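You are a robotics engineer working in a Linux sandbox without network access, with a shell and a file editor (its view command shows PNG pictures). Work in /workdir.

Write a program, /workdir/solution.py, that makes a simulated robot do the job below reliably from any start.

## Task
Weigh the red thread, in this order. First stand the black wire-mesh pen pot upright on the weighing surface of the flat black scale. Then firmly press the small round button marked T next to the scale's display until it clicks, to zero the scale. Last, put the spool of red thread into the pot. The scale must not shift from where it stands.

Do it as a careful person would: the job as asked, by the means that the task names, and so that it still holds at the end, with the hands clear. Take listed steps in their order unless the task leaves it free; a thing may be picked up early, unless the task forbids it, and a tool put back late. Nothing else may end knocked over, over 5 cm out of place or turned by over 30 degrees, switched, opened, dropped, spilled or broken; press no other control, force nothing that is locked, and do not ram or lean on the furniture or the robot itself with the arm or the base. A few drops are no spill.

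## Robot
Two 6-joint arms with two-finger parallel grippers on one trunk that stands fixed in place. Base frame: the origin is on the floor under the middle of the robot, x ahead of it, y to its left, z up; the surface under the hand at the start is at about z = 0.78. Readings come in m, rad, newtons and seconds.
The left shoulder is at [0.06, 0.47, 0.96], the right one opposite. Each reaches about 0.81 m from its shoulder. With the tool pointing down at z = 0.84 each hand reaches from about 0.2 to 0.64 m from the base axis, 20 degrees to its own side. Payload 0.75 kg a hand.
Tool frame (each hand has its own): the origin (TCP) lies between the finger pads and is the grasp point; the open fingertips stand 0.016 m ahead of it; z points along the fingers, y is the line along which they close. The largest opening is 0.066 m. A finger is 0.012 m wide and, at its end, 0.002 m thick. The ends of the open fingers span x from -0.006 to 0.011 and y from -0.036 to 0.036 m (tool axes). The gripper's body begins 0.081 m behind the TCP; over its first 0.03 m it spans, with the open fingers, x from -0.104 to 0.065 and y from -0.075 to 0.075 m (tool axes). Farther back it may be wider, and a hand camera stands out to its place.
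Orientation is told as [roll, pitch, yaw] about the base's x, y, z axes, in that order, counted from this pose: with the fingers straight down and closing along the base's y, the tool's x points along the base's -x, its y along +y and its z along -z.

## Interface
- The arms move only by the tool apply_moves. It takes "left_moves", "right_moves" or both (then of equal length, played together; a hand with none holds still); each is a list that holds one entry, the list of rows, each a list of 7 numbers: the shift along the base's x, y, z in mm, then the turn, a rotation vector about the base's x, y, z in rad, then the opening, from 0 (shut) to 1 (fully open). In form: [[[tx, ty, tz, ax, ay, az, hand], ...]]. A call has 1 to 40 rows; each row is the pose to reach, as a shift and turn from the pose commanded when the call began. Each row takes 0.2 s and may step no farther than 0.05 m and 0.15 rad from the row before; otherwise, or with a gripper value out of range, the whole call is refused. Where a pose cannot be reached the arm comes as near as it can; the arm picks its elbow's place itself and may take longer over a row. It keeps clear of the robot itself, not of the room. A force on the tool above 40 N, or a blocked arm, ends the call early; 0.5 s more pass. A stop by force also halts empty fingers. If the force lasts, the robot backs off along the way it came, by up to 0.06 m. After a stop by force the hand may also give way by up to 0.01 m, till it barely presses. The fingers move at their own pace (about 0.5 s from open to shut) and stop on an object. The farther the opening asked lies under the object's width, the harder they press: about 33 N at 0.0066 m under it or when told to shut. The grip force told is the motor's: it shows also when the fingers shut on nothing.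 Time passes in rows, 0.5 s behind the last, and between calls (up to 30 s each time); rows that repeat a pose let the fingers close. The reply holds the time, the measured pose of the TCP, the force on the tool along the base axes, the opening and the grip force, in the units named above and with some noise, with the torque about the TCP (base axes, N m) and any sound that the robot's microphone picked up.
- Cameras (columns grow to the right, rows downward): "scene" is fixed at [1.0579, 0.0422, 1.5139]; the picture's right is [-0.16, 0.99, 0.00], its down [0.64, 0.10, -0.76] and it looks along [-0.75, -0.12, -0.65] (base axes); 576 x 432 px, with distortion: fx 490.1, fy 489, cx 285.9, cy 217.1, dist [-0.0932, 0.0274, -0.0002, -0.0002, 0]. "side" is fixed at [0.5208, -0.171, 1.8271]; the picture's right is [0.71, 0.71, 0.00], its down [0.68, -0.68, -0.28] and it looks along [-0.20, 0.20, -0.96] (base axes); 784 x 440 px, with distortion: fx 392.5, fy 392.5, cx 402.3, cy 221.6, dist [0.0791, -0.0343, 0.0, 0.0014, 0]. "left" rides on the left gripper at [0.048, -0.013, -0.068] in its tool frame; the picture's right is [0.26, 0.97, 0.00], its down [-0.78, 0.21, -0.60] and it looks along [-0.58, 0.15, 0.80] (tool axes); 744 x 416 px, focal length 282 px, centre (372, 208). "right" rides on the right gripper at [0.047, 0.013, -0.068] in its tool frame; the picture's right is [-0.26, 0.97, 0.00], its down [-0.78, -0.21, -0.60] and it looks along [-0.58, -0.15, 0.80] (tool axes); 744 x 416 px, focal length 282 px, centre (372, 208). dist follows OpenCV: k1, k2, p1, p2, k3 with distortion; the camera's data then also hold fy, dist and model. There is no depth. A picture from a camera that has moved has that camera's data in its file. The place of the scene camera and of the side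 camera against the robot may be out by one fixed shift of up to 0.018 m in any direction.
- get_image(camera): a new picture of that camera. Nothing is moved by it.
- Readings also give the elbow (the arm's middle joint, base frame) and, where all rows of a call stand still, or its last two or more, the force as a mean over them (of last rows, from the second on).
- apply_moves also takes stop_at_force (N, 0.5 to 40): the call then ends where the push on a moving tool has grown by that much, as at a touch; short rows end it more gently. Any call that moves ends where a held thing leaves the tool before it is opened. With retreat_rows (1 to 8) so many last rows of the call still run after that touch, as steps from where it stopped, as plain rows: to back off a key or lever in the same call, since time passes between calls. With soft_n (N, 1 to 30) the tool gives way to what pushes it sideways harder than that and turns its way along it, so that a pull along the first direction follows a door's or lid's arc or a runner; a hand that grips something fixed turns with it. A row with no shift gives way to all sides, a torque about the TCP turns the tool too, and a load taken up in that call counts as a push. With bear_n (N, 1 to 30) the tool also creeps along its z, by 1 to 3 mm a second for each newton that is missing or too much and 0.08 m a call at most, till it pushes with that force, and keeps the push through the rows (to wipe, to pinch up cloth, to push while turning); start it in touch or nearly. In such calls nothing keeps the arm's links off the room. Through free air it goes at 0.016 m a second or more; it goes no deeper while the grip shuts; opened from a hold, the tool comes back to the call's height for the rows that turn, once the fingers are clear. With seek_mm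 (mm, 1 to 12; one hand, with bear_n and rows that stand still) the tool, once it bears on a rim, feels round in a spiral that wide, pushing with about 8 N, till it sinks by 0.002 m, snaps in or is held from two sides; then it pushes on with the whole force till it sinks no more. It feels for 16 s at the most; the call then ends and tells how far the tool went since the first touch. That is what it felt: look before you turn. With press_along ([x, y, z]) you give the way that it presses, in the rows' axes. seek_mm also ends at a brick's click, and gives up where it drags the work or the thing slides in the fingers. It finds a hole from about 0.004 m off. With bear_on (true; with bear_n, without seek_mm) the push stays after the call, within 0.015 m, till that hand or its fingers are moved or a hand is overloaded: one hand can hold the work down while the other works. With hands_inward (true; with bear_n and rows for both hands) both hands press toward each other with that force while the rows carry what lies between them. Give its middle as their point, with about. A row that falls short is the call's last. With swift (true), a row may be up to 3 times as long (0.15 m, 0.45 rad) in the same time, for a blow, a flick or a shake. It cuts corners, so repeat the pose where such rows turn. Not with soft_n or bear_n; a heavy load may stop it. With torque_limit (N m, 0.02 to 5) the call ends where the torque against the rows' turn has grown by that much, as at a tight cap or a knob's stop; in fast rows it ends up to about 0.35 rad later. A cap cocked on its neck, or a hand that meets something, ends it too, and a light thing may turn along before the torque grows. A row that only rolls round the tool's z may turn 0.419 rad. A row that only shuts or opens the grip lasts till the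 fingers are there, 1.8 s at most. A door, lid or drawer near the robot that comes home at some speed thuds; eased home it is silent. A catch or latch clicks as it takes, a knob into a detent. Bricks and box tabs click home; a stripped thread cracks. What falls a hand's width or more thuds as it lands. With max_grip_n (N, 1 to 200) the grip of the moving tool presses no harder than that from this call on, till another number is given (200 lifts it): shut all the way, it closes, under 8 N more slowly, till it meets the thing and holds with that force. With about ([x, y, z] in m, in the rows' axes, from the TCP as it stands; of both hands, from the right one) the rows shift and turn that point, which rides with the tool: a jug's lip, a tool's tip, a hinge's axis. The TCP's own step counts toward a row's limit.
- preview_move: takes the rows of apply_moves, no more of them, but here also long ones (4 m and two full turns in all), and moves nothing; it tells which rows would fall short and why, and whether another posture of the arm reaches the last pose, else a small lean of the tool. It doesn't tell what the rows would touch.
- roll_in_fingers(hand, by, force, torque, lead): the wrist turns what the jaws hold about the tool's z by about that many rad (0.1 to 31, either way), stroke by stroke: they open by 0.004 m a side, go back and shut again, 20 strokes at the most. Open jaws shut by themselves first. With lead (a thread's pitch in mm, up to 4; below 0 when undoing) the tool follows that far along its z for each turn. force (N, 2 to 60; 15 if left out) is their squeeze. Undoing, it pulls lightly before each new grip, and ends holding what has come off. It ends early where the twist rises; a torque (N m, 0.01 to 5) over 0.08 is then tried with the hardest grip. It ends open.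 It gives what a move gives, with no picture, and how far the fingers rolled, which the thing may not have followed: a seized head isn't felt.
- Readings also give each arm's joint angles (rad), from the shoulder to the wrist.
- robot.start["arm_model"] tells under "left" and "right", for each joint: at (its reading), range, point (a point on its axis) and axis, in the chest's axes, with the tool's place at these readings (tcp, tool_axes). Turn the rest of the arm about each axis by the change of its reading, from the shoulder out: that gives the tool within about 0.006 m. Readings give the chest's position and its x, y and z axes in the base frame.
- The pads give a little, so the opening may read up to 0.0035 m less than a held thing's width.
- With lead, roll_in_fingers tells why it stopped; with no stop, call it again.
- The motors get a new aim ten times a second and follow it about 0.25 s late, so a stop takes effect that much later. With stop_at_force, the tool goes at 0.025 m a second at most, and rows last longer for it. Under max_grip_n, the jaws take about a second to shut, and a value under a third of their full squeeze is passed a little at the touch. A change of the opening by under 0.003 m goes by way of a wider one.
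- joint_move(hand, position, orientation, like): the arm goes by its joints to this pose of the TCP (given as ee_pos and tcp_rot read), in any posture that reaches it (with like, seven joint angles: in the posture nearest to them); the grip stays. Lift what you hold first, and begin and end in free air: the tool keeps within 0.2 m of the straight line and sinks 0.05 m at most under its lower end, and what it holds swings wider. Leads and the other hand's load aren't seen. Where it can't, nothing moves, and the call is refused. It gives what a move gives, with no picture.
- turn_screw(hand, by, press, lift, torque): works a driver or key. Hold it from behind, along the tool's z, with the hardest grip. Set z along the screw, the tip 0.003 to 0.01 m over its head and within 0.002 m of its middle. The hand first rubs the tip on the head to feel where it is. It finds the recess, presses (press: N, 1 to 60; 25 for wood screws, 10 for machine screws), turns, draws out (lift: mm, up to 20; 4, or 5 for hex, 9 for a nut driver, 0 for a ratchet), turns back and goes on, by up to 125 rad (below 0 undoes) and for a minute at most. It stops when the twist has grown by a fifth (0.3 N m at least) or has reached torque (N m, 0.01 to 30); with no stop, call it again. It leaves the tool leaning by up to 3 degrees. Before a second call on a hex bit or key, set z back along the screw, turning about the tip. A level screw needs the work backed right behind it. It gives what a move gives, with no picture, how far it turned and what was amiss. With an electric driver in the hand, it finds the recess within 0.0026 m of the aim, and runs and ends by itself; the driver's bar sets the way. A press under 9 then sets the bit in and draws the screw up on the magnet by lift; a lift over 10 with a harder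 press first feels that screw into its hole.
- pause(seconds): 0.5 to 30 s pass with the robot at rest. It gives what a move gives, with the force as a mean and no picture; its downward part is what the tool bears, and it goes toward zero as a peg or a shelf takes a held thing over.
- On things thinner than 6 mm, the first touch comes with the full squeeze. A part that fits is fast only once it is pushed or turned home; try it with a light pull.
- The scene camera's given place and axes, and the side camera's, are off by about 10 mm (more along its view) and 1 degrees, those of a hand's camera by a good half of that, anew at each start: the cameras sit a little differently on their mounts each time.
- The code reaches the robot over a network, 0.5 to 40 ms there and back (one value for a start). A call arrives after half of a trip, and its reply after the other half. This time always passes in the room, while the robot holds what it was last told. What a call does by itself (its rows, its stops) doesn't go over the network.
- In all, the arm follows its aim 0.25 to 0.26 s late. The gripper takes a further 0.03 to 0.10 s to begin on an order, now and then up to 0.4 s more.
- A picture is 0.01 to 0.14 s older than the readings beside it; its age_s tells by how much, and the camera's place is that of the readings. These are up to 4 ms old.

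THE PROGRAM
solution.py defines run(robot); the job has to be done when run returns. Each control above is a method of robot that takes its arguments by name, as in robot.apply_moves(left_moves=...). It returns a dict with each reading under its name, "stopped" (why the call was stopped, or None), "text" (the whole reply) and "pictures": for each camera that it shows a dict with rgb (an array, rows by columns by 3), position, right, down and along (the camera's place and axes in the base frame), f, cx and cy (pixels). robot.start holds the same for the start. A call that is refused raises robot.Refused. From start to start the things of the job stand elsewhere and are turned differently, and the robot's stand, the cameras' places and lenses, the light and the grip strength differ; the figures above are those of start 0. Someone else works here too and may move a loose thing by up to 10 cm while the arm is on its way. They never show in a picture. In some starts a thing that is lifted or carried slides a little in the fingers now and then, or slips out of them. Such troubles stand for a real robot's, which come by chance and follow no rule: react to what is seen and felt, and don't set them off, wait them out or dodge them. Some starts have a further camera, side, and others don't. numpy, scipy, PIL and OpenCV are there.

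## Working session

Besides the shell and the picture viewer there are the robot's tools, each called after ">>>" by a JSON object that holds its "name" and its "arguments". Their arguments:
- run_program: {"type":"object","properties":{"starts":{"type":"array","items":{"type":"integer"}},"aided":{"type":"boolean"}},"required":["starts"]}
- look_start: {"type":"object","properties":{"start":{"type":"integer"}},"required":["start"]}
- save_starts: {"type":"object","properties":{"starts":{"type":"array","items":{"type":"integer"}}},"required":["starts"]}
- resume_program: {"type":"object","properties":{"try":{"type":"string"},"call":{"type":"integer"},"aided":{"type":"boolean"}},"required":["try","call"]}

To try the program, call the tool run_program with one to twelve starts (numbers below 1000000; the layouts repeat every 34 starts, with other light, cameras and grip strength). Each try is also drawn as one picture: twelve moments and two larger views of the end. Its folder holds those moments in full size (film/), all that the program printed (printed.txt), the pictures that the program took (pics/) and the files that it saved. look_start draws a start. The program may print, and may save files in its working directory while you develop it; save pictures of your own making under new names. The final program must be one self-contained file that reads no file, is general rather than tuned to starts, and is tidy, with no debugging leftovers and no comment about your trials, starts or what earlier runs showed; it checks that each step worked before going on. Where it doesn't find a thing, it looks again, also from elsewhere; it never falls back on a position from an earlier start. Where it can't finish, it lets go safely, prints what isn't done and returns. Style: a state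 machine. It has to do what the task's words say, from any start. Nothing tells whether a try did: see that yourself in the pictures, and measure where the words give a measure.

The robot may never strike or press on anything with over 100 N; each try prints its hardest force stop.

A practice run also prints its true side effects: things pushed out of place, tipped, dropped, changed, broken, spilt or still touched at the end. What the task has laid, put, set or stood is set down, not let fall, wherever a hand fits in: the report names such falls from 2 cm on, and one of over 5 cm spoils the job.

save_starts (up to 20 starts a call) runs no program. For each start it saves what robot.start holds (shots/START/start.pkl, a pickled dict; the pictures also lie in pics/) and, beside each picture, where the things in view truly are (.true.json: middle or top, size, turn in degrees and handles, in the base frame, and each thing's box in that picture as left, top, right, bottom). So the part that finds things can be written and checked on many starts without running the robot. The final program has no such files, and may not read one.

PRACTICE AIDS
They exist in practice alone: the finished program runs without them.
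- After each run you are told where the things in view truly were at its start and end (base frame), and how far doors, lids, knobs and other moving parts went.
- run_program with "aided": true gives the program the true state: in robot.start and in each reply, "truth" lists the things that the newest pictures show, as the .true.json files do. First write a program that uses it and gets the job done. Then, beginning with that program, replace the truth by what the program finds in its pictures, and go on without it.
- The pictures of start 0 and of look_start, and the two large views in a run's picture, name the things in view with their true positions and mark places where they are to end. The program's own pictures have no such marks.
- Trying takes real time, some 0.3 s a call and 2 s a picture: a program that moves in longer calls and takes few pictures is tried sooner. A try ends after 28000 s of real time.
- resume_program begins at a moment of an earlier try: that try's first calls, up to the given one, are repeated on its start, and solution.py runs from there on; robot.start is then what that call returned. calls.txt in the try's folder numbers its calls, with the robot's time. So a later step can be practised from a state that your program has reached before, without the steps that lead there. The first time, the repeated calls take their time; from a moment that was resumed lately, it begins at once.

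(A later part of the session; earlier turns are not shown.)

```bash
cd /workdir; mkdir -p dev view; cat > dev/common.py <<'E'
import pickle, json, glob, os, numpy as np, cv2
def load(n):
    return pickle.load(open(f'/workdir/shots/{n}/start.pkl','rb'))
def truth(n):
    out={}
    for f in sorted(glob.glob(f'/workdir/shots/{n}/pics/*.true.json')):
        for t in json.load(open(f))['things']:
            key=(t['name'],tuple(t.get('centre',t.get('top',[]))))
            out[key]=t
    return list(out.values())
def sheet(imgs,cols,path,size=None,labels=None):
    if size is None: size=(imgs[0].shape[1],imgs[0].shape[0])
    rows=(len(imgs)+cols-1)//cols
    S=np.zeros((rows*size[1],cols*size[0],3),np.uint8)
    for i,im in enumerate(imgs):
        if im.ndim==2: im=np.dstack([im]*3)
        k=min(size[0]/im.shape[1],size[1]/im.shape[0])
        im=cv2.resize(im,(int(im.shape[1]*k),int(im.shape[0]*k)),interpolation=cv2.INTER_AREA if k<1 else cv2.INTER_CUBIC)
        if labels: cv2.putText(im,str(labels[i]),(3,15),0,0.55,(255,255,0),2)
        r,c=divmod(i,cols)
        S[r*size[1]:r*size[1]+im.shape[0],c*size[0]:c*size[0]+im.shape[1]]=im
    cv2.imwrite(path,S[...,::-1])
E
cd dev; python3 -c "
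from common import *
for n in range(40):
    s=load(n)
    print(n,list(s['pictures']),s['left_ee_pos'],s['right_ee_pos'],s['chest position'],s['pictures']['scene']['position'],s['pictures']['scene']['rgb'].shape,s['pictures']['scene']['f'])
    for t in truth(n):
        print('    ',t['name'],t.get('centre',t.get('top')),t.get('size'),t.get('yaw'),t.get('tilt'))
for k in range(4):
    ns=range(k*9,k*9+9)
    sheet([load(n)['pictures']['scene']['rgb'] for n in ns],3,f'../view/sc{k}.png',(576,432),list(ns))
"
```

```text
0 ['scene', 'right', 'left', 'side'] [0.2777, 0.0843, 1.104] [0.3571, -0.2182, 1.0643] [-0.0001, 0.0, 0.96] [1.0579 0.0422 1.5139] (432, 576, 3) 490.1
     pen pot [0.385, 0.216, 0.829] [0.08, 0.08, 0.098] -165.0 0
     parcel scale pan [0.535, -0.063, 0.798] [0.146, 0.14] -68.0 None
     parcel scale tare button [0.459, -0.154, 0.799] None None None
     thread spool [0.474, -0.359, 0.801] [0.028, 0.028, 0.043] 111.0 0
     parcel scale [0.518, -0.07, 0.789] [0.17, 0.22, 0.018] -68.0 0
     thread spool [0.465, -0.28, 0.801] [0.028, 0.028, 0.043] -90.0 0
     pack of black mini mesh [0.761, -0.31, 0.877] None None None
1 ['scene', 'right', 'left', 'side'] [0.3806, 0.6425, 1.0476] [0.3406, -0.2434, 1.1036] [-0.0001, -0.0, 0.9602] [0.0949 0.7109 1.7307] (432, 576, 3) 372.2
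     pen pot [0.477, 0.13, 0.829] [0.08, 0.08, 0.098] -86.0 0
     parcel scale pan [0.563, -0.21, 0.798] [0.146, 0.14] -103.0 None
     parcel scale tare button [0.449, -0.241, 0.799] None None None
     thread spool [0.556, -0.47, 0.801] [0.028, 0.028, 0.043] 94.0 0
     parcel scale [0.545, -0.206, 0.789] [0.17, 0.22, 0.018] -103.0 0
     thread spool [0.482, -0.38, 0.801] [0.028, 0.028, 0.043] -90.0 0
2 ['scene', 'right', 'left', 'side'] [0.3166, 0.1601, 1.0863] [0.279, -0.0792, 1.0634] [0.0, 0.0001, 0.9599] [0.9347 0.1419 1.6014] (432, 576, 3) 483.7
     pen pot [0.472, 0.324, 0.829] [0.08, 0.08, 0.098] -166.0 0
     parcel scale pan [0.548, -0.021, 0.798] [0.146, 0.14] -78.0 None
     parcel scale tare button [0.457, -0.097, 0.799] None None None
     thread spool [0.494, -0.246, 0.801] [0.028, 0.028, 0.043] -29.0 0
     parcel scale [0.53, -0.025, 0.789] [0.17, 0.22, 0.018] -78.0 0
     thread spool [0.435, -0.224, 0.801] [0.028, 0.028, 0.043] -90.0 0
3 ['scene', 'right', 'left', 'side'] [0.3961, 0.4694, 1.0609] [0.3957, -0.3215, 1.0651] [-0.0, 0.0001, 0.9599] [0.8012 0.5898 1.5775] (432, 576, 3) 528.0
     pen pot [0.365, 0.065, 0.829] [0.08, 0.08, 0.098] -82.0 0
     parcel scale pan [0.522, -0.241, 0.798] [0.146, 0.14] -112.0 None
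     parcel scale tare button [0.405, -0.254, 0.799] None None None
     thread spool [0.449, -0.446, 0.801] [0.028, 0.028, 0.043] 44.0 0
     parcel scale [0.505, -0.234, 0.789] [0.17, 0.22, 0.018] -112.0 0
     thread spool [0.385, -0.47, 0.801] [0.028, 0.028, 0.043] -90.0 0
     pack of black mini mesh [0.711, -0.41, 0.877] None None None
     white headband [0.759, 0.647, 0.887] None None None
     small wicker basket [0.778, -0.437, 0.867] [0.283, 0.216, 0.173] -92.0 0
     pack of navy mini mesh [0.794, -0.42, 0.88] None None None
4 ['scene', 'right', 'left', 'side'] [0.287, 0.0411, 1.0632] [0.3352, -0.2506, 1.0654] [0.0001, 0.0001, 0.96] [0.4038 0.8384 1.571 ] (432, 576, 3) 528.8
     pen pot [0.432, 0.026, 0.829] [0.08, 0.08, 0.098] 71.0 0
     parcel scale pan [0.483, -0.214, 0.798] [0.146, 0.14] -90.0 None
     parcel scale tare button [0.379, -0.269, 0.799] None None None
     thread spool [0.53, -0.347, 0.801] [0.028, 0.028, 0.043] 121.0 0
     parcel scale [0.465, -0.214, 0.789] [0.17, 0.22, 0.018] -90.0 0
     thread spool [0.385, -0.444, 0.801] [0.028, 0.028, 0.043] -90.0 0
     pack of black mini mesh [0.711, -0.31, 0.877] None None None
5 ['scene', 'right', 'left', 'side'] [0.268, 0.1109, 1.0642] [0.306, -0.1782, 1.0646] [-0.0, 0.0001, 0.9599] [ 0.8391 -0.7269  1.7494] (432, 576, 3) 528.8
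     pen pot [0.428, 0.137, 0.829] [0.08, 0.08, 0.098] -72.0 0
     parcel scale pan [0.483, -0.086, 0.798] [0.146, 0.14] -90.0 None
     parcel scale tare button [0.379, -0.141, 0.799] None None None
     thread spool [0.513, -0.281, 0.801] [0.028, 0.028, 0.043] 47.0 0
     parcel scale [0.465, -0.086, 0.789] [0.17, 0.22, 0.018] -90.0 0
     thread spool [0.385, -0.316, 0.801] [0.028, 0.028, 0.043] -90.0 0
     pack of black mini mesh [0.711, -0.16, 0.877] None None None
6 ['scene', 'right', 'left', 'side'] [0.3959, 0.4705, 1.0363] [0.3471, -0.4463, 1.1685] [0.0, -0.0001, 0.9599] [ 0.9556 -0.0113  1.6885] (432, 576, 3) 388.6
     pen pot [0.476, -0.058, 0.829] [0.08, 0.08, 0.098] 142.0 0
     parcel scale pan [0.483, -0.248, 0.798] [0.146, 0.14] -90.0 None
     parcel scale tare button [0.379, -0.303, 0.799] None None None
     thread spool [0.421, -0.379, 0.801] [0.028, 0.028, 0.043] 50.0 0
     parcel scale [0.465, -0.248, 0.789] [0.17, 0.22, 0.018] -90.0 0
     thread spool [0.385, -0.478, 0.801] [0.028, 0.028, 0.043] -90.0 0
     cream fringe purse [0.683, 0.29, 0.792] None None None
7 ['scene', 'right', 'left', 'side'] [0.287, 0.0438, 1.0626] [0.3371, -0.2954, 1.1187] [-0.0001, 0.0002, 0.9601] [0.8732 0.2796 1.4764] (432, 576, 3) 474.1
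     pen pot [0.409, 0.083, 0.829] [0.08, 0.08, 0.098] 122.0 0
     parcel scale pan [0.483, -0.148, 0.798] [0.146, 0.14] -90.0 None
     parcel scale tare button [0.379, -0.203, 0.799] None None None
     thread spool [0.446, -0.481, 0.801] [0.028, 0.028, 0.043] 95.0 0
     parcel scale [0.465, -0.148, 0.789] [0.17, 0.22, 0.018] -90.0 0
     thread spool [0.385, -0.378, 0.801] [0.028, 0.028, 0.043] -90.0 0
     pack of black mini mesh [0.711, -0.36, 0.877] None None None
8 ['scene', 'right', 'left', 'side'] [0.286, 0.0504, 1.0869] [0.2893, -0.2043, 1.128] [-0.0, 0.0001, 0.9598] [ 0.6385 -0.5494  1.5295] (432, 576, 3) 414.2
     pen pot [0.428, 0.101, 0.829] [0.08, 0.08, 0.098] -170.0 0
     parcel scale pan [0.439, -0.15, 0.798] [0.146, 0.14] -71.0 None
     parcel scale tare button [0.358, -0.236, 0.799] None None None
     thread spool [0.414, -0.336, 0.801] [0.028, 0.028, 0.043] -123.0 0
     parcel scale [0.422, -0.156, 0.789] [0.17, 0.22, 0.018] -71.0 0
     thread spool [0.385, -0.424, 0.801] [0.028, 0.028, 0.043] -90.0 0
9 ['scene', 'right', 'left', 'side'] [0.2852, 0.0539, 1.0629] [0.3085, -0.2829, 1.1143] [-0.0002, -0.0002, 0.96] [1.2913 0.2919 1.6398] (432, 576, 3) 528.8
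     pen pot [0.436, 0.156, 0.829] [0.08, 0.08, 0.098] -101.0 0
     parcel scale pan [0.457, -0.179, 0.798] [0.146, 0.14] -61.0 None
     parcel scale tare button [0.392, -0.278, 0.799] None None None
     thread spool [0.41, -0.467, 0.801] [0.028, 0.028, 0.043] 165.0 0
     parcel scale [0.441, -0.188, 0.789] [0.17, 0.22, 0.018] -61.0 0
     thread spool [0.305, -0.38, 0.801] [0.028, 0.028, 0.043] -90.0 0
10 ['scene', 'right', 'left', 'side'] [0.2866, 0.0467, 1.0855] [0.3402, -0.2443, 1.0977] [-0.0, -0.0001, 0.9601] [-0.1874 -0.4051  1.4915] (432, 576, 3) 519.2
     pen pot [0.5, 0.105, 0.829] [0.08, 0.08, 0.098] 130.0 0
     parcel scale pan [0.402, -0.091, 0.798] [0.146, 0.14] -88.0 None
     parcel scale tare button [0.3, -0.151, 0.799] None None None
     thread spool [0.402, -0.331, 0.801] [0.028, 0.028, 0.043] 84.0 0
     parcel scale [0.384, -0.092, 0.789] [0.17, 0.22, 0.018] -88.0 0
     thread spool [0.35, -0.28, 0.801] [0.028, 0.028, 0.043] -90.0 0
     pack of black mini mesh [0.711, -0.31, 0.877] None None None
11 ['scene', 'right', 'left', 'side'] [0.3959, 0.4705, 1.0365] [0.2572, -0.373, 1.1773] [0.0001, -0.0001, 0.9599] [ 1.1109 -0.1306  2.0162] (432, 576, 3) 528.8
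     pen pot [0.373, -0.032, 0.829] [0.08, 0.08, 0.098] 125.0 0
     parcel scale pan [0.483, -0.271, 0.798] [0.146, 0.14] -90.0 None
     parcel scale tare button [0.379, -0.326, 0.799] None None None
     thread spool [0.37, -0.449, 0.801] [0.028, 0.028, 0.043] 129.0 0
     parcel scale [0.465, -0.271, 0.789] [0.17, 0.22, 0.018] -90.0 0
     thread spool [0.385, -0.501, 0.801] [0.028, 0.028, 0.043] -90.0 0
     cream fringe purse [0.683, 0.291, 0.792] None None None
12 ['scene', 'right', 'left', 'side'] [0.2833, 0.0626, 1.0634] [0.344, -0.2373, 1.0655] [-0.0, 0.0001, 0.96] [ 1.0782 -0.2912  1.4637] (432, 576, 3) 462.7
     pen pot [0.426, 0.168, 0.829] [0.08, 0.08, 0.098] 130.0 0
     parcel scale pan [0.464, -0.131, 0.798] [0.146, 0.14] -78.0 None
     parcel scale tare button [0.373, -0.206, 0.799] None None None
     thread spool [0.588, -0.438, 0.801] [0.028, 0.028, 0.043] -85.0 0
     parcel scale [0.446, -0.135, 0.789] [0.17, 0.22, 0.018] -78.0 0
     thread spool [0.486, -0.33, 0.801] [0.028, 0.028, 0.043] -90.0 0
13 ['scene', 'right', 'left', 'side'] [0.2752, 0.0912, 1.0644] [0.3142, -0.1633, 1.0637] [0.0, 0.0, 0.9602] [1.1845 0.0934 1.7394] (432, 576, 3) 528.8
     pen pot [0.39, 0.15, 0.829] [0.08, 0.08, 0.098] -179.0 0
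     parcel scale pan [0.429, -0.097, 0.798] [0.146, 0.14] -98.0 None
     parcel scale tare button [0.318, -0.138, 0.799] None None None
     thread spool [0.476, -0.386, 0.801] [0.028, 0.028, 0.043] 62.0 0
     parcel scale [0.411, -0.095, 0.789] [0.17, 0.22, 0.018] -98.0 0
     thread spool [0.385, -0.39, 0.801] [0.028, 0.028, 0.043] -90.0 0
14 ['scene', 'right', 'left', 'side'] [0.2854, 0.0542, 1.0631] [0.383, -0.3206, 1.0646] [-0.0, 0.0001, 0.9602] [ 1.0872 -0.2273  1.4792] (432, 576, 3) 489.6
     pen pot [0.488, 0.085, 0.829] [0.08, 0.08, 0.098] 32.0 0
     parcel scale pan [0.539, -0.143, 0.798] [0.146, 0.14] -101.0 None
     parcel scale tare button [0.426, -0.177, 0.799] None None None
     thread spool [0.483, -0.5, 0.801] [0.028, 0.028, 0.043] 101.0 0
     parcel scale [0.521, -0.139, 0.789] [0.17, 0.22, 0.018] -101.0 0
     thread spool [0.385, -0.429, 0.801] [0.028, 0.028, 0.043] -90.0 0
     pack of black mini mesh [0.711, -0.36, 0.877] None None None
15 ['scene', 'right', 'left', 'side'] [0.3229, 0.1458, 1.0641] [0.3168, -0.1578, 1.064] [0.0003, 0.0, 0.9598] [ 1.0427 -0.1006  1.442 ] (432, 576, 3) 436.0
     pen pot [0.388, 0.273, 0.829] [0.08, 0.08, 0.098] -98.0 0
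     parcel scale pan [0.424, -0.124, 0.798] [0.146, 0.14] -92.0 None
     parcel scale tare button [0.318, -0.175, 0.799] None None None
     thread spool [0.496, -0.386, 0.801] [0.028, 0.028, 0.043] 179.0 0
     parcel scale [0.406, -0.123, 0.789] [0.17, 0.22, 0.018] -92.0 0
     thread spool [0.33, -0.28, 0.801] [0.028, 0.028, 0.043] -90.0 0
16 ['scene', 'right', 'left', 'side'] [0.2805, 0.0743, 1.086] [0.3169, -0.1564, 1.0642] [0.0001, 0.0002, 0.9599] [ 0.832  -0.0563  1.5585] (432, 576, 3) 499.1
     pen pot [0.448, 0.167, 0.829] [0.08, 0.08, 0.098] -39.0 0
     parcel scale pan [0.414, -0.076, 0.798] [0.146, 0.14] -107.0 None
     parcel scale tare button [0.299, -0.098, 0.799] None None None
     thread spool [0.433, -0.301, 0.801] [0.028, 0.028, 0.043] 33.0 0
     parcel scale [0.397, -0.071, 0.789] [0.17, 0.22, 0.018] -107.0 0
     thread spool [0.301, -0.28, 0.801] [0.028, 0.028, 0.043] -90.0 0
17 ['scene', 'right', 'left', 'side'] [0.2642, 0.1205, 1.1208] [0.3035, -0.1828, 1.0944] [0.0001, -0.0001, 0.96] [ 0.8903 -0.217   1.5096] (432, 576, 3) 463.1
     pen pot [0.347, 0.173, 0.829] [0.08, 0.08, 0.098] 35.0 0
     parcel scale pan [0.437, -0.05, 0.798] [0.146, 0.14] -109.0 None
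     parcel scale tare button [0.321, -0.068, 0.799] None None None
     thread spool [0.471, -0.305, 0.801] [0.028, 0.028, 0.043] -119.0 0
     parcel scale [0.42, -0.044, 0.789] [0.17, 0.22, 0.018] -109.0 0
     thread spool [0.385, -0.357, 0.801] [0.028, 0.028, 0.043] -90.0 0
18 ['scene', 'right', 'left', 'side'] [0.2901, 0.0006, 1.0622] [0.3402, -0.3479, 1.066] [-0.0001, -0.0001, 0.96] [-0.3136 -0.4039  1.3958] (432, 576, 3) 497.6
     pen pot [0.4, 0.031, 0.829] [0.08, 0.08, 0.098] -41.0 0
     parcel scale pan [0.434, -0.183, 0.798] [0.146, 0.14] -70.0 None
     parcel scale tare button [0.355, -0.27, 0.799] None None None
     thread spool [0.467, -0.458, 0.801] [0.028, 0.028, 0.043] 174.0 0
     parcel scale [0.417, -0.189, 0.789] [0.17, 0.22, 0.018] -70.0 0
     thread spool [0.385, -0.448, 0.801] [0.028, 0.028, 0.043] -90.0 0
     pack of black mini mesh [0.711, -0.41, 0.877] None None None
19 ['scene', 'right', 'left', 'side'] [0.2656, 0.1176, 1.109] [0.306, -0.1777, 1.0645] [-0.0001, -0.0001, 0.96] [0.8422 0.7988 1.5764] (432, 576, 3) 528.8
     pen pot [0.345, 0.176, 0.829] [0.08, 0.08, 0.098] 30.0 0
     parcel scale pan [0.427, -0.073, 0.798] [0.146, 0.14] -57.0 None
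     parcel scale tare button [0.37, -0.176, 0.799] None None None
     thread spool [0.495, -0.253, 0.801] [0.028, 0.028, 0.043] 100.0 0
     parcel scale [0.412, -0.083, 0.789] [0.17, 0.22, 0.018] -57.0 0
     thread spool [0.35, -0.28, 0.801] [0.028, 0.028, 0.043] -90.0 0
20 ['scene', 'right', 'left', 'side'] [0.2749, 0.0923, 1.0639] [0.3018, -0.1851, 1.1072] [0.0001, -0.0, 0.96] [ 0.6277 -0.5423  1.5203] (432, 576, 3) 414.1
     pen pot [0.359, 0.156, 0.829] [0.08, 0.08, 0.098] -60.0 0
     parcel scale pan [0.464, -0.055, 0.798] [0.146, 0.14] -86.0 None
     parcel scale tare button [0.365, -0.118, 0.799] None None None
     thread spool [0.406, -0.282, 0.801] [0.028, 0.028, 0.043] 15.0 0
     parcel scale [0.446, -0.056, 0.789] [0.17, 0.22, 0.018] -86.0 0
     thread spool [0.352, -0.28, 0.801] [0.028, 0.028, 0.043] -90.0 0
21 ['scene', 'right', 'left', 'side'] [0.28, 0.0768, 1.0636] [0.3383, -0.2459, 1.0957] [0.0002, 0.0001, 0.9601] [1.0281 0.2143 1.9441] (432, 576, 3) 528.8
     pen pot [0.389, 0.206, 0.829] [0.08, 0.08, 0.098] 85.0 0
     parcel scale pan [0.425, -0.097, 0.798] [0.146, 0.14] -68.0 None
     parcel scale tare button [0.349, -0.187, 0.799] None None None
     thread spool [0.385, -0.491, 0.801] [0.028, 0.028, 0.043] -145.0 0
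     parcel scale [0.408, -0.104, 0.789] [0.17, 0.22, 0.018] -68.0 0
     thread spool [0.316, -0.38, 0.801] [0.028, 0.028, 0.043] -90.0 0
22 ['scene', 'right', 'left', 'side'] [0.2845, 0.0574, 1.0631] [0.36, -0.2133, 1.0646] [0.0001, 0.0, 0.9601] [1.1602 0.334  1.5761] (432, 576, 3) 528.8
     pen pot [0.466, 0.055, 0.829] [0.08, 0.08, 0.098] 175.0 0
     parcel scale pan [0.428, -0.1, 0.798] [0.146, 0.14] -90.0 None
     parcel scale tare button [0.324, -0.155, 0.799] None None None
     thread spool [0.507, -0.297, 0.801] [0.028, 0.028, 0.043] 78.0 0
     parcel scale [0.41, -0.1, 0.789] [0.17, 0.22, 0.018] -90.0 0
     thread spool [0.33, -0.33, 0.801] [0.028, 0.028, 0.043] -90.0 0
     pack of black mini mesh [0.711, -0.36, 0.877] None None None
23 ['scene', 'right', 'left', 'side'] [0.3748, 0.6539, 1.0497] [0.3523, -0.3044, 1.1071] [-0.0, 0.0, 0.96] [-0.1552 -0.2598  1.7574] (432, 576, 3) 494.5
     pen pot [0.507, 0.13, 0.829] [0.08, 0.08, 0.098] 166.0 0
     parcel scale pan [0.441, -0.168, 0.798] [0.146, 0.14] -93.0 None
     parcel scale tare button [0.334, -0.217, 0.799] None None None
     thread spool [0.421, -0.37, 0.801] [0.028, 0.028, 0.043] -33.0 0
     parcel scale [0.423, -0.167, 0.789] [0.17, 0.22, 0.018] -93.0 0
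     thread spool [0.326, -0.33, 0.801] [0.028, 0.028, 0.043] -90.0 0
     white headband [0.759, 0.697, 0.887] None None None
     pack of black mini mesh [0.711, -0.36, 0.877] None None None
24 ['scene', 'right', 'left', 'side'] [0.2762, 0.0892, 1.1083] [0.2598, -0.1296, 1.1196] [0.0001, -0.0, 0.9599] [ 0.2751 -0.9681  1.5223] (432, 576, 3) 528.8
     pen pot [0.407, 0.149, 0.829] [0.08, 0.08, 0.098] -80.0 0
     parcel scale pan [0.463, -0.042, 0.798] [0.146, 0.14] -93.0 None
     parcel scale tare button [0.356, -0.092, 0.799] None None None
     thread spool [0.472, -0.197, 0.801] [0.028, 0.028, 0.043] -134.0 0
     parcel scale [0.445, -0.041, 0.789] [0.17, 0.22, 0.018] -93.0 0
     thread spool [0.435, -0.342, 0.801] [0.028, 0.028, 0.043] -90.0 0
25 ['scene', 'right', 'left', 'side'] [0.3706, 0.6603, 1.0551] [0.3426, -0.2403, 1.0654] [-0.0001, 0.0001, 0.9601] [ 0.7569 -0.6356  1.5584] (432, 576, 3) 387.4
     pen pot [0.483, 0.138, 0.829] [0.08, 0.08, 0.098] 179.0 0
     parcel scale pan [0.423, -0.125, 0.798] [0.146, 0.14] -91.0 None
     parcel scale tare button [0.318, -0.179, 0.799] None None None
     thread spool [0.509, -0.419, 0.801] [0.028, 0.028, 0.043] -143.0 0
     parcel scale [0.405, -0.125, 0.789] [0.17, 0.22, 0.018] -91.0 0
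     thread spool [0.426, -0.38, 0.801] [0.028, 0.028, 0.043] -90.0 0
     white headband [0.759, 0.647, 0.887] None None None
     pack of black mini mesh [0.711, -0.41, 0.877] None None None
26 ['scene', 'right', 'left', 'side'] [0.2716, 0.1027, 1.0636] [0.3107, -0.1697, 1.0639] [0.0001, -0.0, 0.96] [1.0345 0.0751 1.8615] (432, 576, 3) 528.8
     pen pot [0.47, 0.179, 0.829] [0.08, 0.08, 0.098] 165.0 0
     parcel scale pan [0.416, -0.099, 0.798] [0.146, 0.14] -96.0 None
     parcel scale tare button [0.307, -0.143, 0.799] None None None
     thread spool [0.477, -0.288, 0.801] [0.028, 0.028, 0.043] 100.0 0
     parcel scale [0.398, -0.097, 0.789] [0.17, 0.22, 0.018] -96.0 0
     thread spool [0.385, -0.366, 0.801] [0.028, 0.028, 0.043] -90.0 0
27 ['scene', 'right', 'left', 'side'] [0.2835, 0.0631, 1.0628] [0.2997, -0.1887, 1.0979] [-0.0, 0.0001, 0.96] [0.6929 0.4272 1.5414] (432, 576, 3) 523.8
     pen pot [0.39, 0.114, 0.829] [0.08, 0.08, 0.098] 105.0 0
     parcel scale pan [0.506, -0.106, 0.798] [0.146, 0.14] -42.0 None
     parcel scale tare button [0.477, -0.22, 0.799] None None None
     thread spool [0.438, -0.336, 0.801] [0.028, 0.028, 0.043] -111.0 0
     parcel scale [0.494, -0.119, 0.789] [0.17, 0.22, 0.018] -42.0 0
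     thread spool [0.385, -0.344, 0.801] [0.028, 0.028, 0.043] -90.0 0
28 ['scene', 'right', 'left', 'side'] [0.2814, 0.0707, 1.1014] [0.2989, -0.1903, 1.0861] [0.0, 0.0, 0.9601] [0.9803 0.0519 1.5077] (432, 576, 3) 472.6
     pen pot [0.429, 0.184, 0.829] [0.08, 0.08, 0.098] 65.0 0
     parcel scale pan [0.454, -0.157, 0.798] [0.146, 0.14] -73.0 None
     parcel scale tare button [0.37, -0.239, 0.799] None None None
     thread spool [0.34, -0.441, 0.801] [0.028, 0.028, 0.043] 126.0 0
     parcel scale [0.437, -0.162, 0.789] [0.17, 0.22, 0.018] -73.0 0
     thread spool [0.302, -0.33, 0.801] [0.028, 0.028, 0.043] -90.0 0
29 ['scene', 'right', 'left', 'side'] [0.2837, 0.0623, 1.063] [0.3307, -0.2562, 1.0996] [-0.0001, 0.0, 0.9601] [0.3508 0.582  1.4146] (432, 576, 3) 523.5
     pen pot [0.474, 0.108, 0.829] [0.08, 0.08, 0.098] -24.0 0
     parcel scale pan [0.439, -0.087, 0.798] [0.146, 0.14] -85.0 None
     parcel scale tare button [0.34, -0.151, 0.799] None None None
     thread spool [0.518, -0.355, 0.801] [0.028, 0.028, 0.043] 71.0 0
     parcel scale [0.421, -0.089, 0.789] [0.17, 0.22, 0.018] -85.0 0
     thread spool [0.299, -0.33, 0.801] [0.028, 0.028, 0.043] -90.0 0
     pack of black mini mesh [0.711, -0.36, 0.877] None None None
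30 ['scene', 'right', 'left', 'side'] [0.3581, 0.6794, 1.0542] [0.3391, -0.2446, 1.0929] [0.0, 0.0001, 0.96] [1.2443 0.0324 1.5115] (432, 576, 3) 415.7
     pen pot [0.51, 0.092, 0.829] [0.08, 0.08, 0.098] 82.0 0
     parcel scale pan [0.582, -0.08, 0.798] [0.146, 0.14] -79.0 None
     parcel scale tare button [0.49, -0.153, 0.799] None None None
     thread spool [0.478, -0.302, 0.801] [0.028, 0.028, 0.043] -154.0 0
     parcel scale [0.564, -0.083, 0.789] [0.17, 0.22, 0.018] -79.0 0
     thread spool [0.435, -0.351, 0.801] [0.028, 0.028, 0.043] -90.0 0
31 ['scene', 'right', 'left', 'side'] [0.3683, 0.6639, 1.0531] [0.2881, -0.2066, 1.1181] [-0.0, -0.0002, 0.96] [0.8788 0.4511 1.7414] (432, 576, 3) 402.7
     pen pot [0.494, 0.185, 0.829] [0.08, 0.08, 0.098] 49.0 0
     parcel scale pan [0.421, -0.168, 0.798] [0.146, 0.14] -73.0 None
     parcel scale tare button [0.338, -0.251, 0.799] None None None
     thread spool [0.407, -0.357, 0.801] [0.028, 0.028, 0.043] 19.0 0
     parcel scale [0.404, -0.173, 0.789] [0.17, 0.22, 0.018] -73.0 0
     thread spool [0.315, -0.33, 0.801] [0.028, 0.028, 0.043] -90.0 0
     white headband [0.759, 0.697, 0.887] None None None
32 ['scene', 'right', 'left', 'side'] [0.2976, 0.1929, 1.0949] [0.2746, -0.0939, 1.0854] [0.0002, 0.0001, 0.9599] [ 0.4003 -0.9433  1.5644] (432, 576, 3) 528.8
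     pen pot [0.399, 0.207, 0.829] [0.08, 0.08, 0.098] -167.0 0
     parcel scale pan [0.448, 0.015, 0.798] [0.146, 0.14] -94.0 None
     parcel scale tare button [0.341, -0.034, 0.799] None None None
     thread spool [0.511, -0.187, 0.801] [0.028, 0.028, 0.043] -16.0 0
     parcel scale [0.43, 0.016, 0.789] [0.17, 0.22, 0.018] -94.0 0
     thread spool [0.339, -0.28, 0.801] [0.028, 0.028, 0.043] -90.0 0
33 ['scene', 'right', 'left', 'side'] [0.2789, 0.0805, 1.0631] [0.2762, -0.2223, 1.1603] [0.0, -0.0002, 0.9599] [0.8964 0.2257 1.3576] (432, 576, 3) 526.3
     pen pot [0.476, 0.057, 0.829] [0.08, 0.08, 0.098] -29.0 0
     parcel scale pan [0.45, -0.113, 0.798] [0.146, 0.14] -88.0 None
     parcel scale tare button [0.348, -0.172, 0.799] None None None
     thread spool [0.477, -0.318, 0.801] [0.028, 0.028, 0.043] -129.0 0
     parcel scale [0.432, -0.114, 0.789] [0.17, 0.22, 0.018] -88.0 0
     thread spool [0.385, -0.356, 0.801] [0.028, 0.028, 0.043] -90.0 0
34 ['scene', 'right', 'left', 'side'] [0.2798, 0.0766, 1.1027] [0.3572, -0.2175, 1.0644] [-0.0001, -0.0001, 0.9599] [ 0.9499 -0.1259  1.6326] (432, 576, 3) 429.9
     pen pot [0.385, 0.216, 0.829] [0.08, 0.08, 0.098] -165.0 0
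     parcel scale pan [0.535, -0.063, 0.798] [0.146, 0.14] -68.0 None
     parcel scale tare button [0.459, -0.154, 0.799] None None None
     thread spool [0.474, -0.359, 0.801] [0.028, 0.028, 0.043] 111.0 0
     parcel scale [0.518, -0.07, 0.789] [0.17, 0.22, 0.018] -68.0 0
     thread spool [0.465, -0.28, 0.801] [0.028, 0.028, 0.043] -90.0 0
     pack of black mini mesh [0.761, -0.31, 0.877] None None None
35 ['scene', 'right', 'left', 'side'] [0.3806, 0.6422, 1.0471] [0.3007, -0.1878, 1.1035] [0.0001, -0.0, 0.9601] [ 0.9849 -0.5445  1.6016] (432, 576, 3) 412.9
     pen pot [0.477, 0.13, 0.829] [0.08, 0.08, 0.098] -86.0 0
     parcel scale pan [0.563, -0.21, 0.798] [0.146, 0.14] -103.0 None
     parcel scale tare button [0.449, -0.241, 0.799] None None None
     thread spool [0.556, -0.47, 0.801] [0.028, 0.028, 0.043] 94.0 0
     parcel scale [0.545, -0.206, 0.789] [0.17, 0.22, 0.018] -103.0 0
     thread spool [0.482, -0.38, 0.801] [0.028, 0.028, 0.043] -90.0 0
36 ['scene', 'right', 'left', 'side'] [0.2924, 0.2006, 1.1313] [0.2806, -0.0726, 1.0637] [0.0001, -0.0, 0.96] [ 0.89   -0.3776  1.4768] (432, 576, 3) 405.6
     pen pot [0.472, 0.324, 0.829] [0.08, 0.08, 0.098] -166.0 0
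     parcel scale pan [0.548, -0.021, 0.798] [0.146, 0.14] -78.0 None
     parcel scale tare button [0.457, -0.097, 0.799] None None None
     thread spool [0.494, -0.246, 0.801] [0.028, 0.028, 0.043] -29.0 0
     parcel scale [0.53, -0.025, 0.789] [0.17, 0.22, 0.018] -78.0 0
     thread spool [0.435, -0.224, 0.801] [0.028, 0.028, 0.043] -90.0 0
37 ['scene', 'right', 'left', 'side'] [0.2886, 0.0313, 1.063] [0.4027, -0.3309, 1.065] [-0.0001, -0.0001, 0.96] [ 0.6271 -0.6343  1.6566] (432, 576, 3) 374.2
     pen pot [0.365, 0.065, 0.829] [0.08, 0.08, 0.098] -82.0 0
     parcel scale pan [0.522, -0.241, 0.798] [0.146, 0.14] -112.0 None
     parcel scale tare button [0.405, -0.254, 0.799] None None None
     thread spool [0.449, -0.446, 0.801] [0.028, 0.028, 0.043] 44.0 0
     parcel scale [0.505, -0.234, 0.789] [0.17, 0.22, 0.018] -112.0 0
     thread spool [0.385, -0.47, 0.801] [0.028, 0.028, 0.043] -90.0 0
     pack of black mini mesh [0.711, -0.41, 0.877] None None None
     small wicker basket [0.778, -0.437, 0.867] [0.283, 0.216, 0.173] -92.0 0
     pack of navy mini mesh [0.794, -0.42, 0.88] None None None
38 ['scene', 'right', 'left', 'side'] [0.2869, 0.044, 1.0628] [0.2773, -0.2211, 1.1549] [0.0001, 0.0, 0.9601] [ 0.6211 -0.7469  1.3712] (432, 576, 3) 412.6
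     pen pot [0.432, 0.026, 0.829] [0.08, 0.08, 0.098] 71.0 0
     parcel scale pan [0.483, -0.214, 0.798] [0.146, 0.14] -90.0 None
     parcel scale tare button [0.379, -0.269, 0.799] None None None
     thread spool [0.53, -0.347, 0.801] [0.028, 0.028, 0.043] 121.0 0
     parcel scale [0.465, -0.214, 0.789] [0.17, 0.22, 0.018] -90.0 0
     thread spool [0.385, -0.444, 0.801] [0.028, 0.028, 0.043] -90.0 0
39 ['scene', 'right', 'left', 'side'] [0.2741, 0.0957, 1.064] [0.3854, -0.2596, 1.0647] [-0.0002, 0.0001, 0.96] [1.0965 0.5707 1.549 ] (432, 576, 3) 528.8
     pen pot [0.428, 0.137, 0.829] [0.08, 0.08, 0.098] -72.0 0
     parcel scale pan [0.483, -0.086, 0.798] [0.146, 0.14] -90.0 None
     parcel scale tare button [0.379, -0.141, 0.799] None None None
     thread spool [0.513, -0.281, 0.801] [0.028, 0.028, 0.043] 47.0 0
     parcel scale [0.465, -0.086, 0.789] [0.17, 0.22, 0.018] -90.0 0
     thread spool [0.385, -0.316, 0.801] [0.028, 0.028, 0.043] -90.0 0
     pack of black mini mesh [0.711, -0.16, 0.877] None None None
     small wicker basket [0.778, -0.187, 0.867] [0.283, 0.216, 0.173] -92.0 0
```

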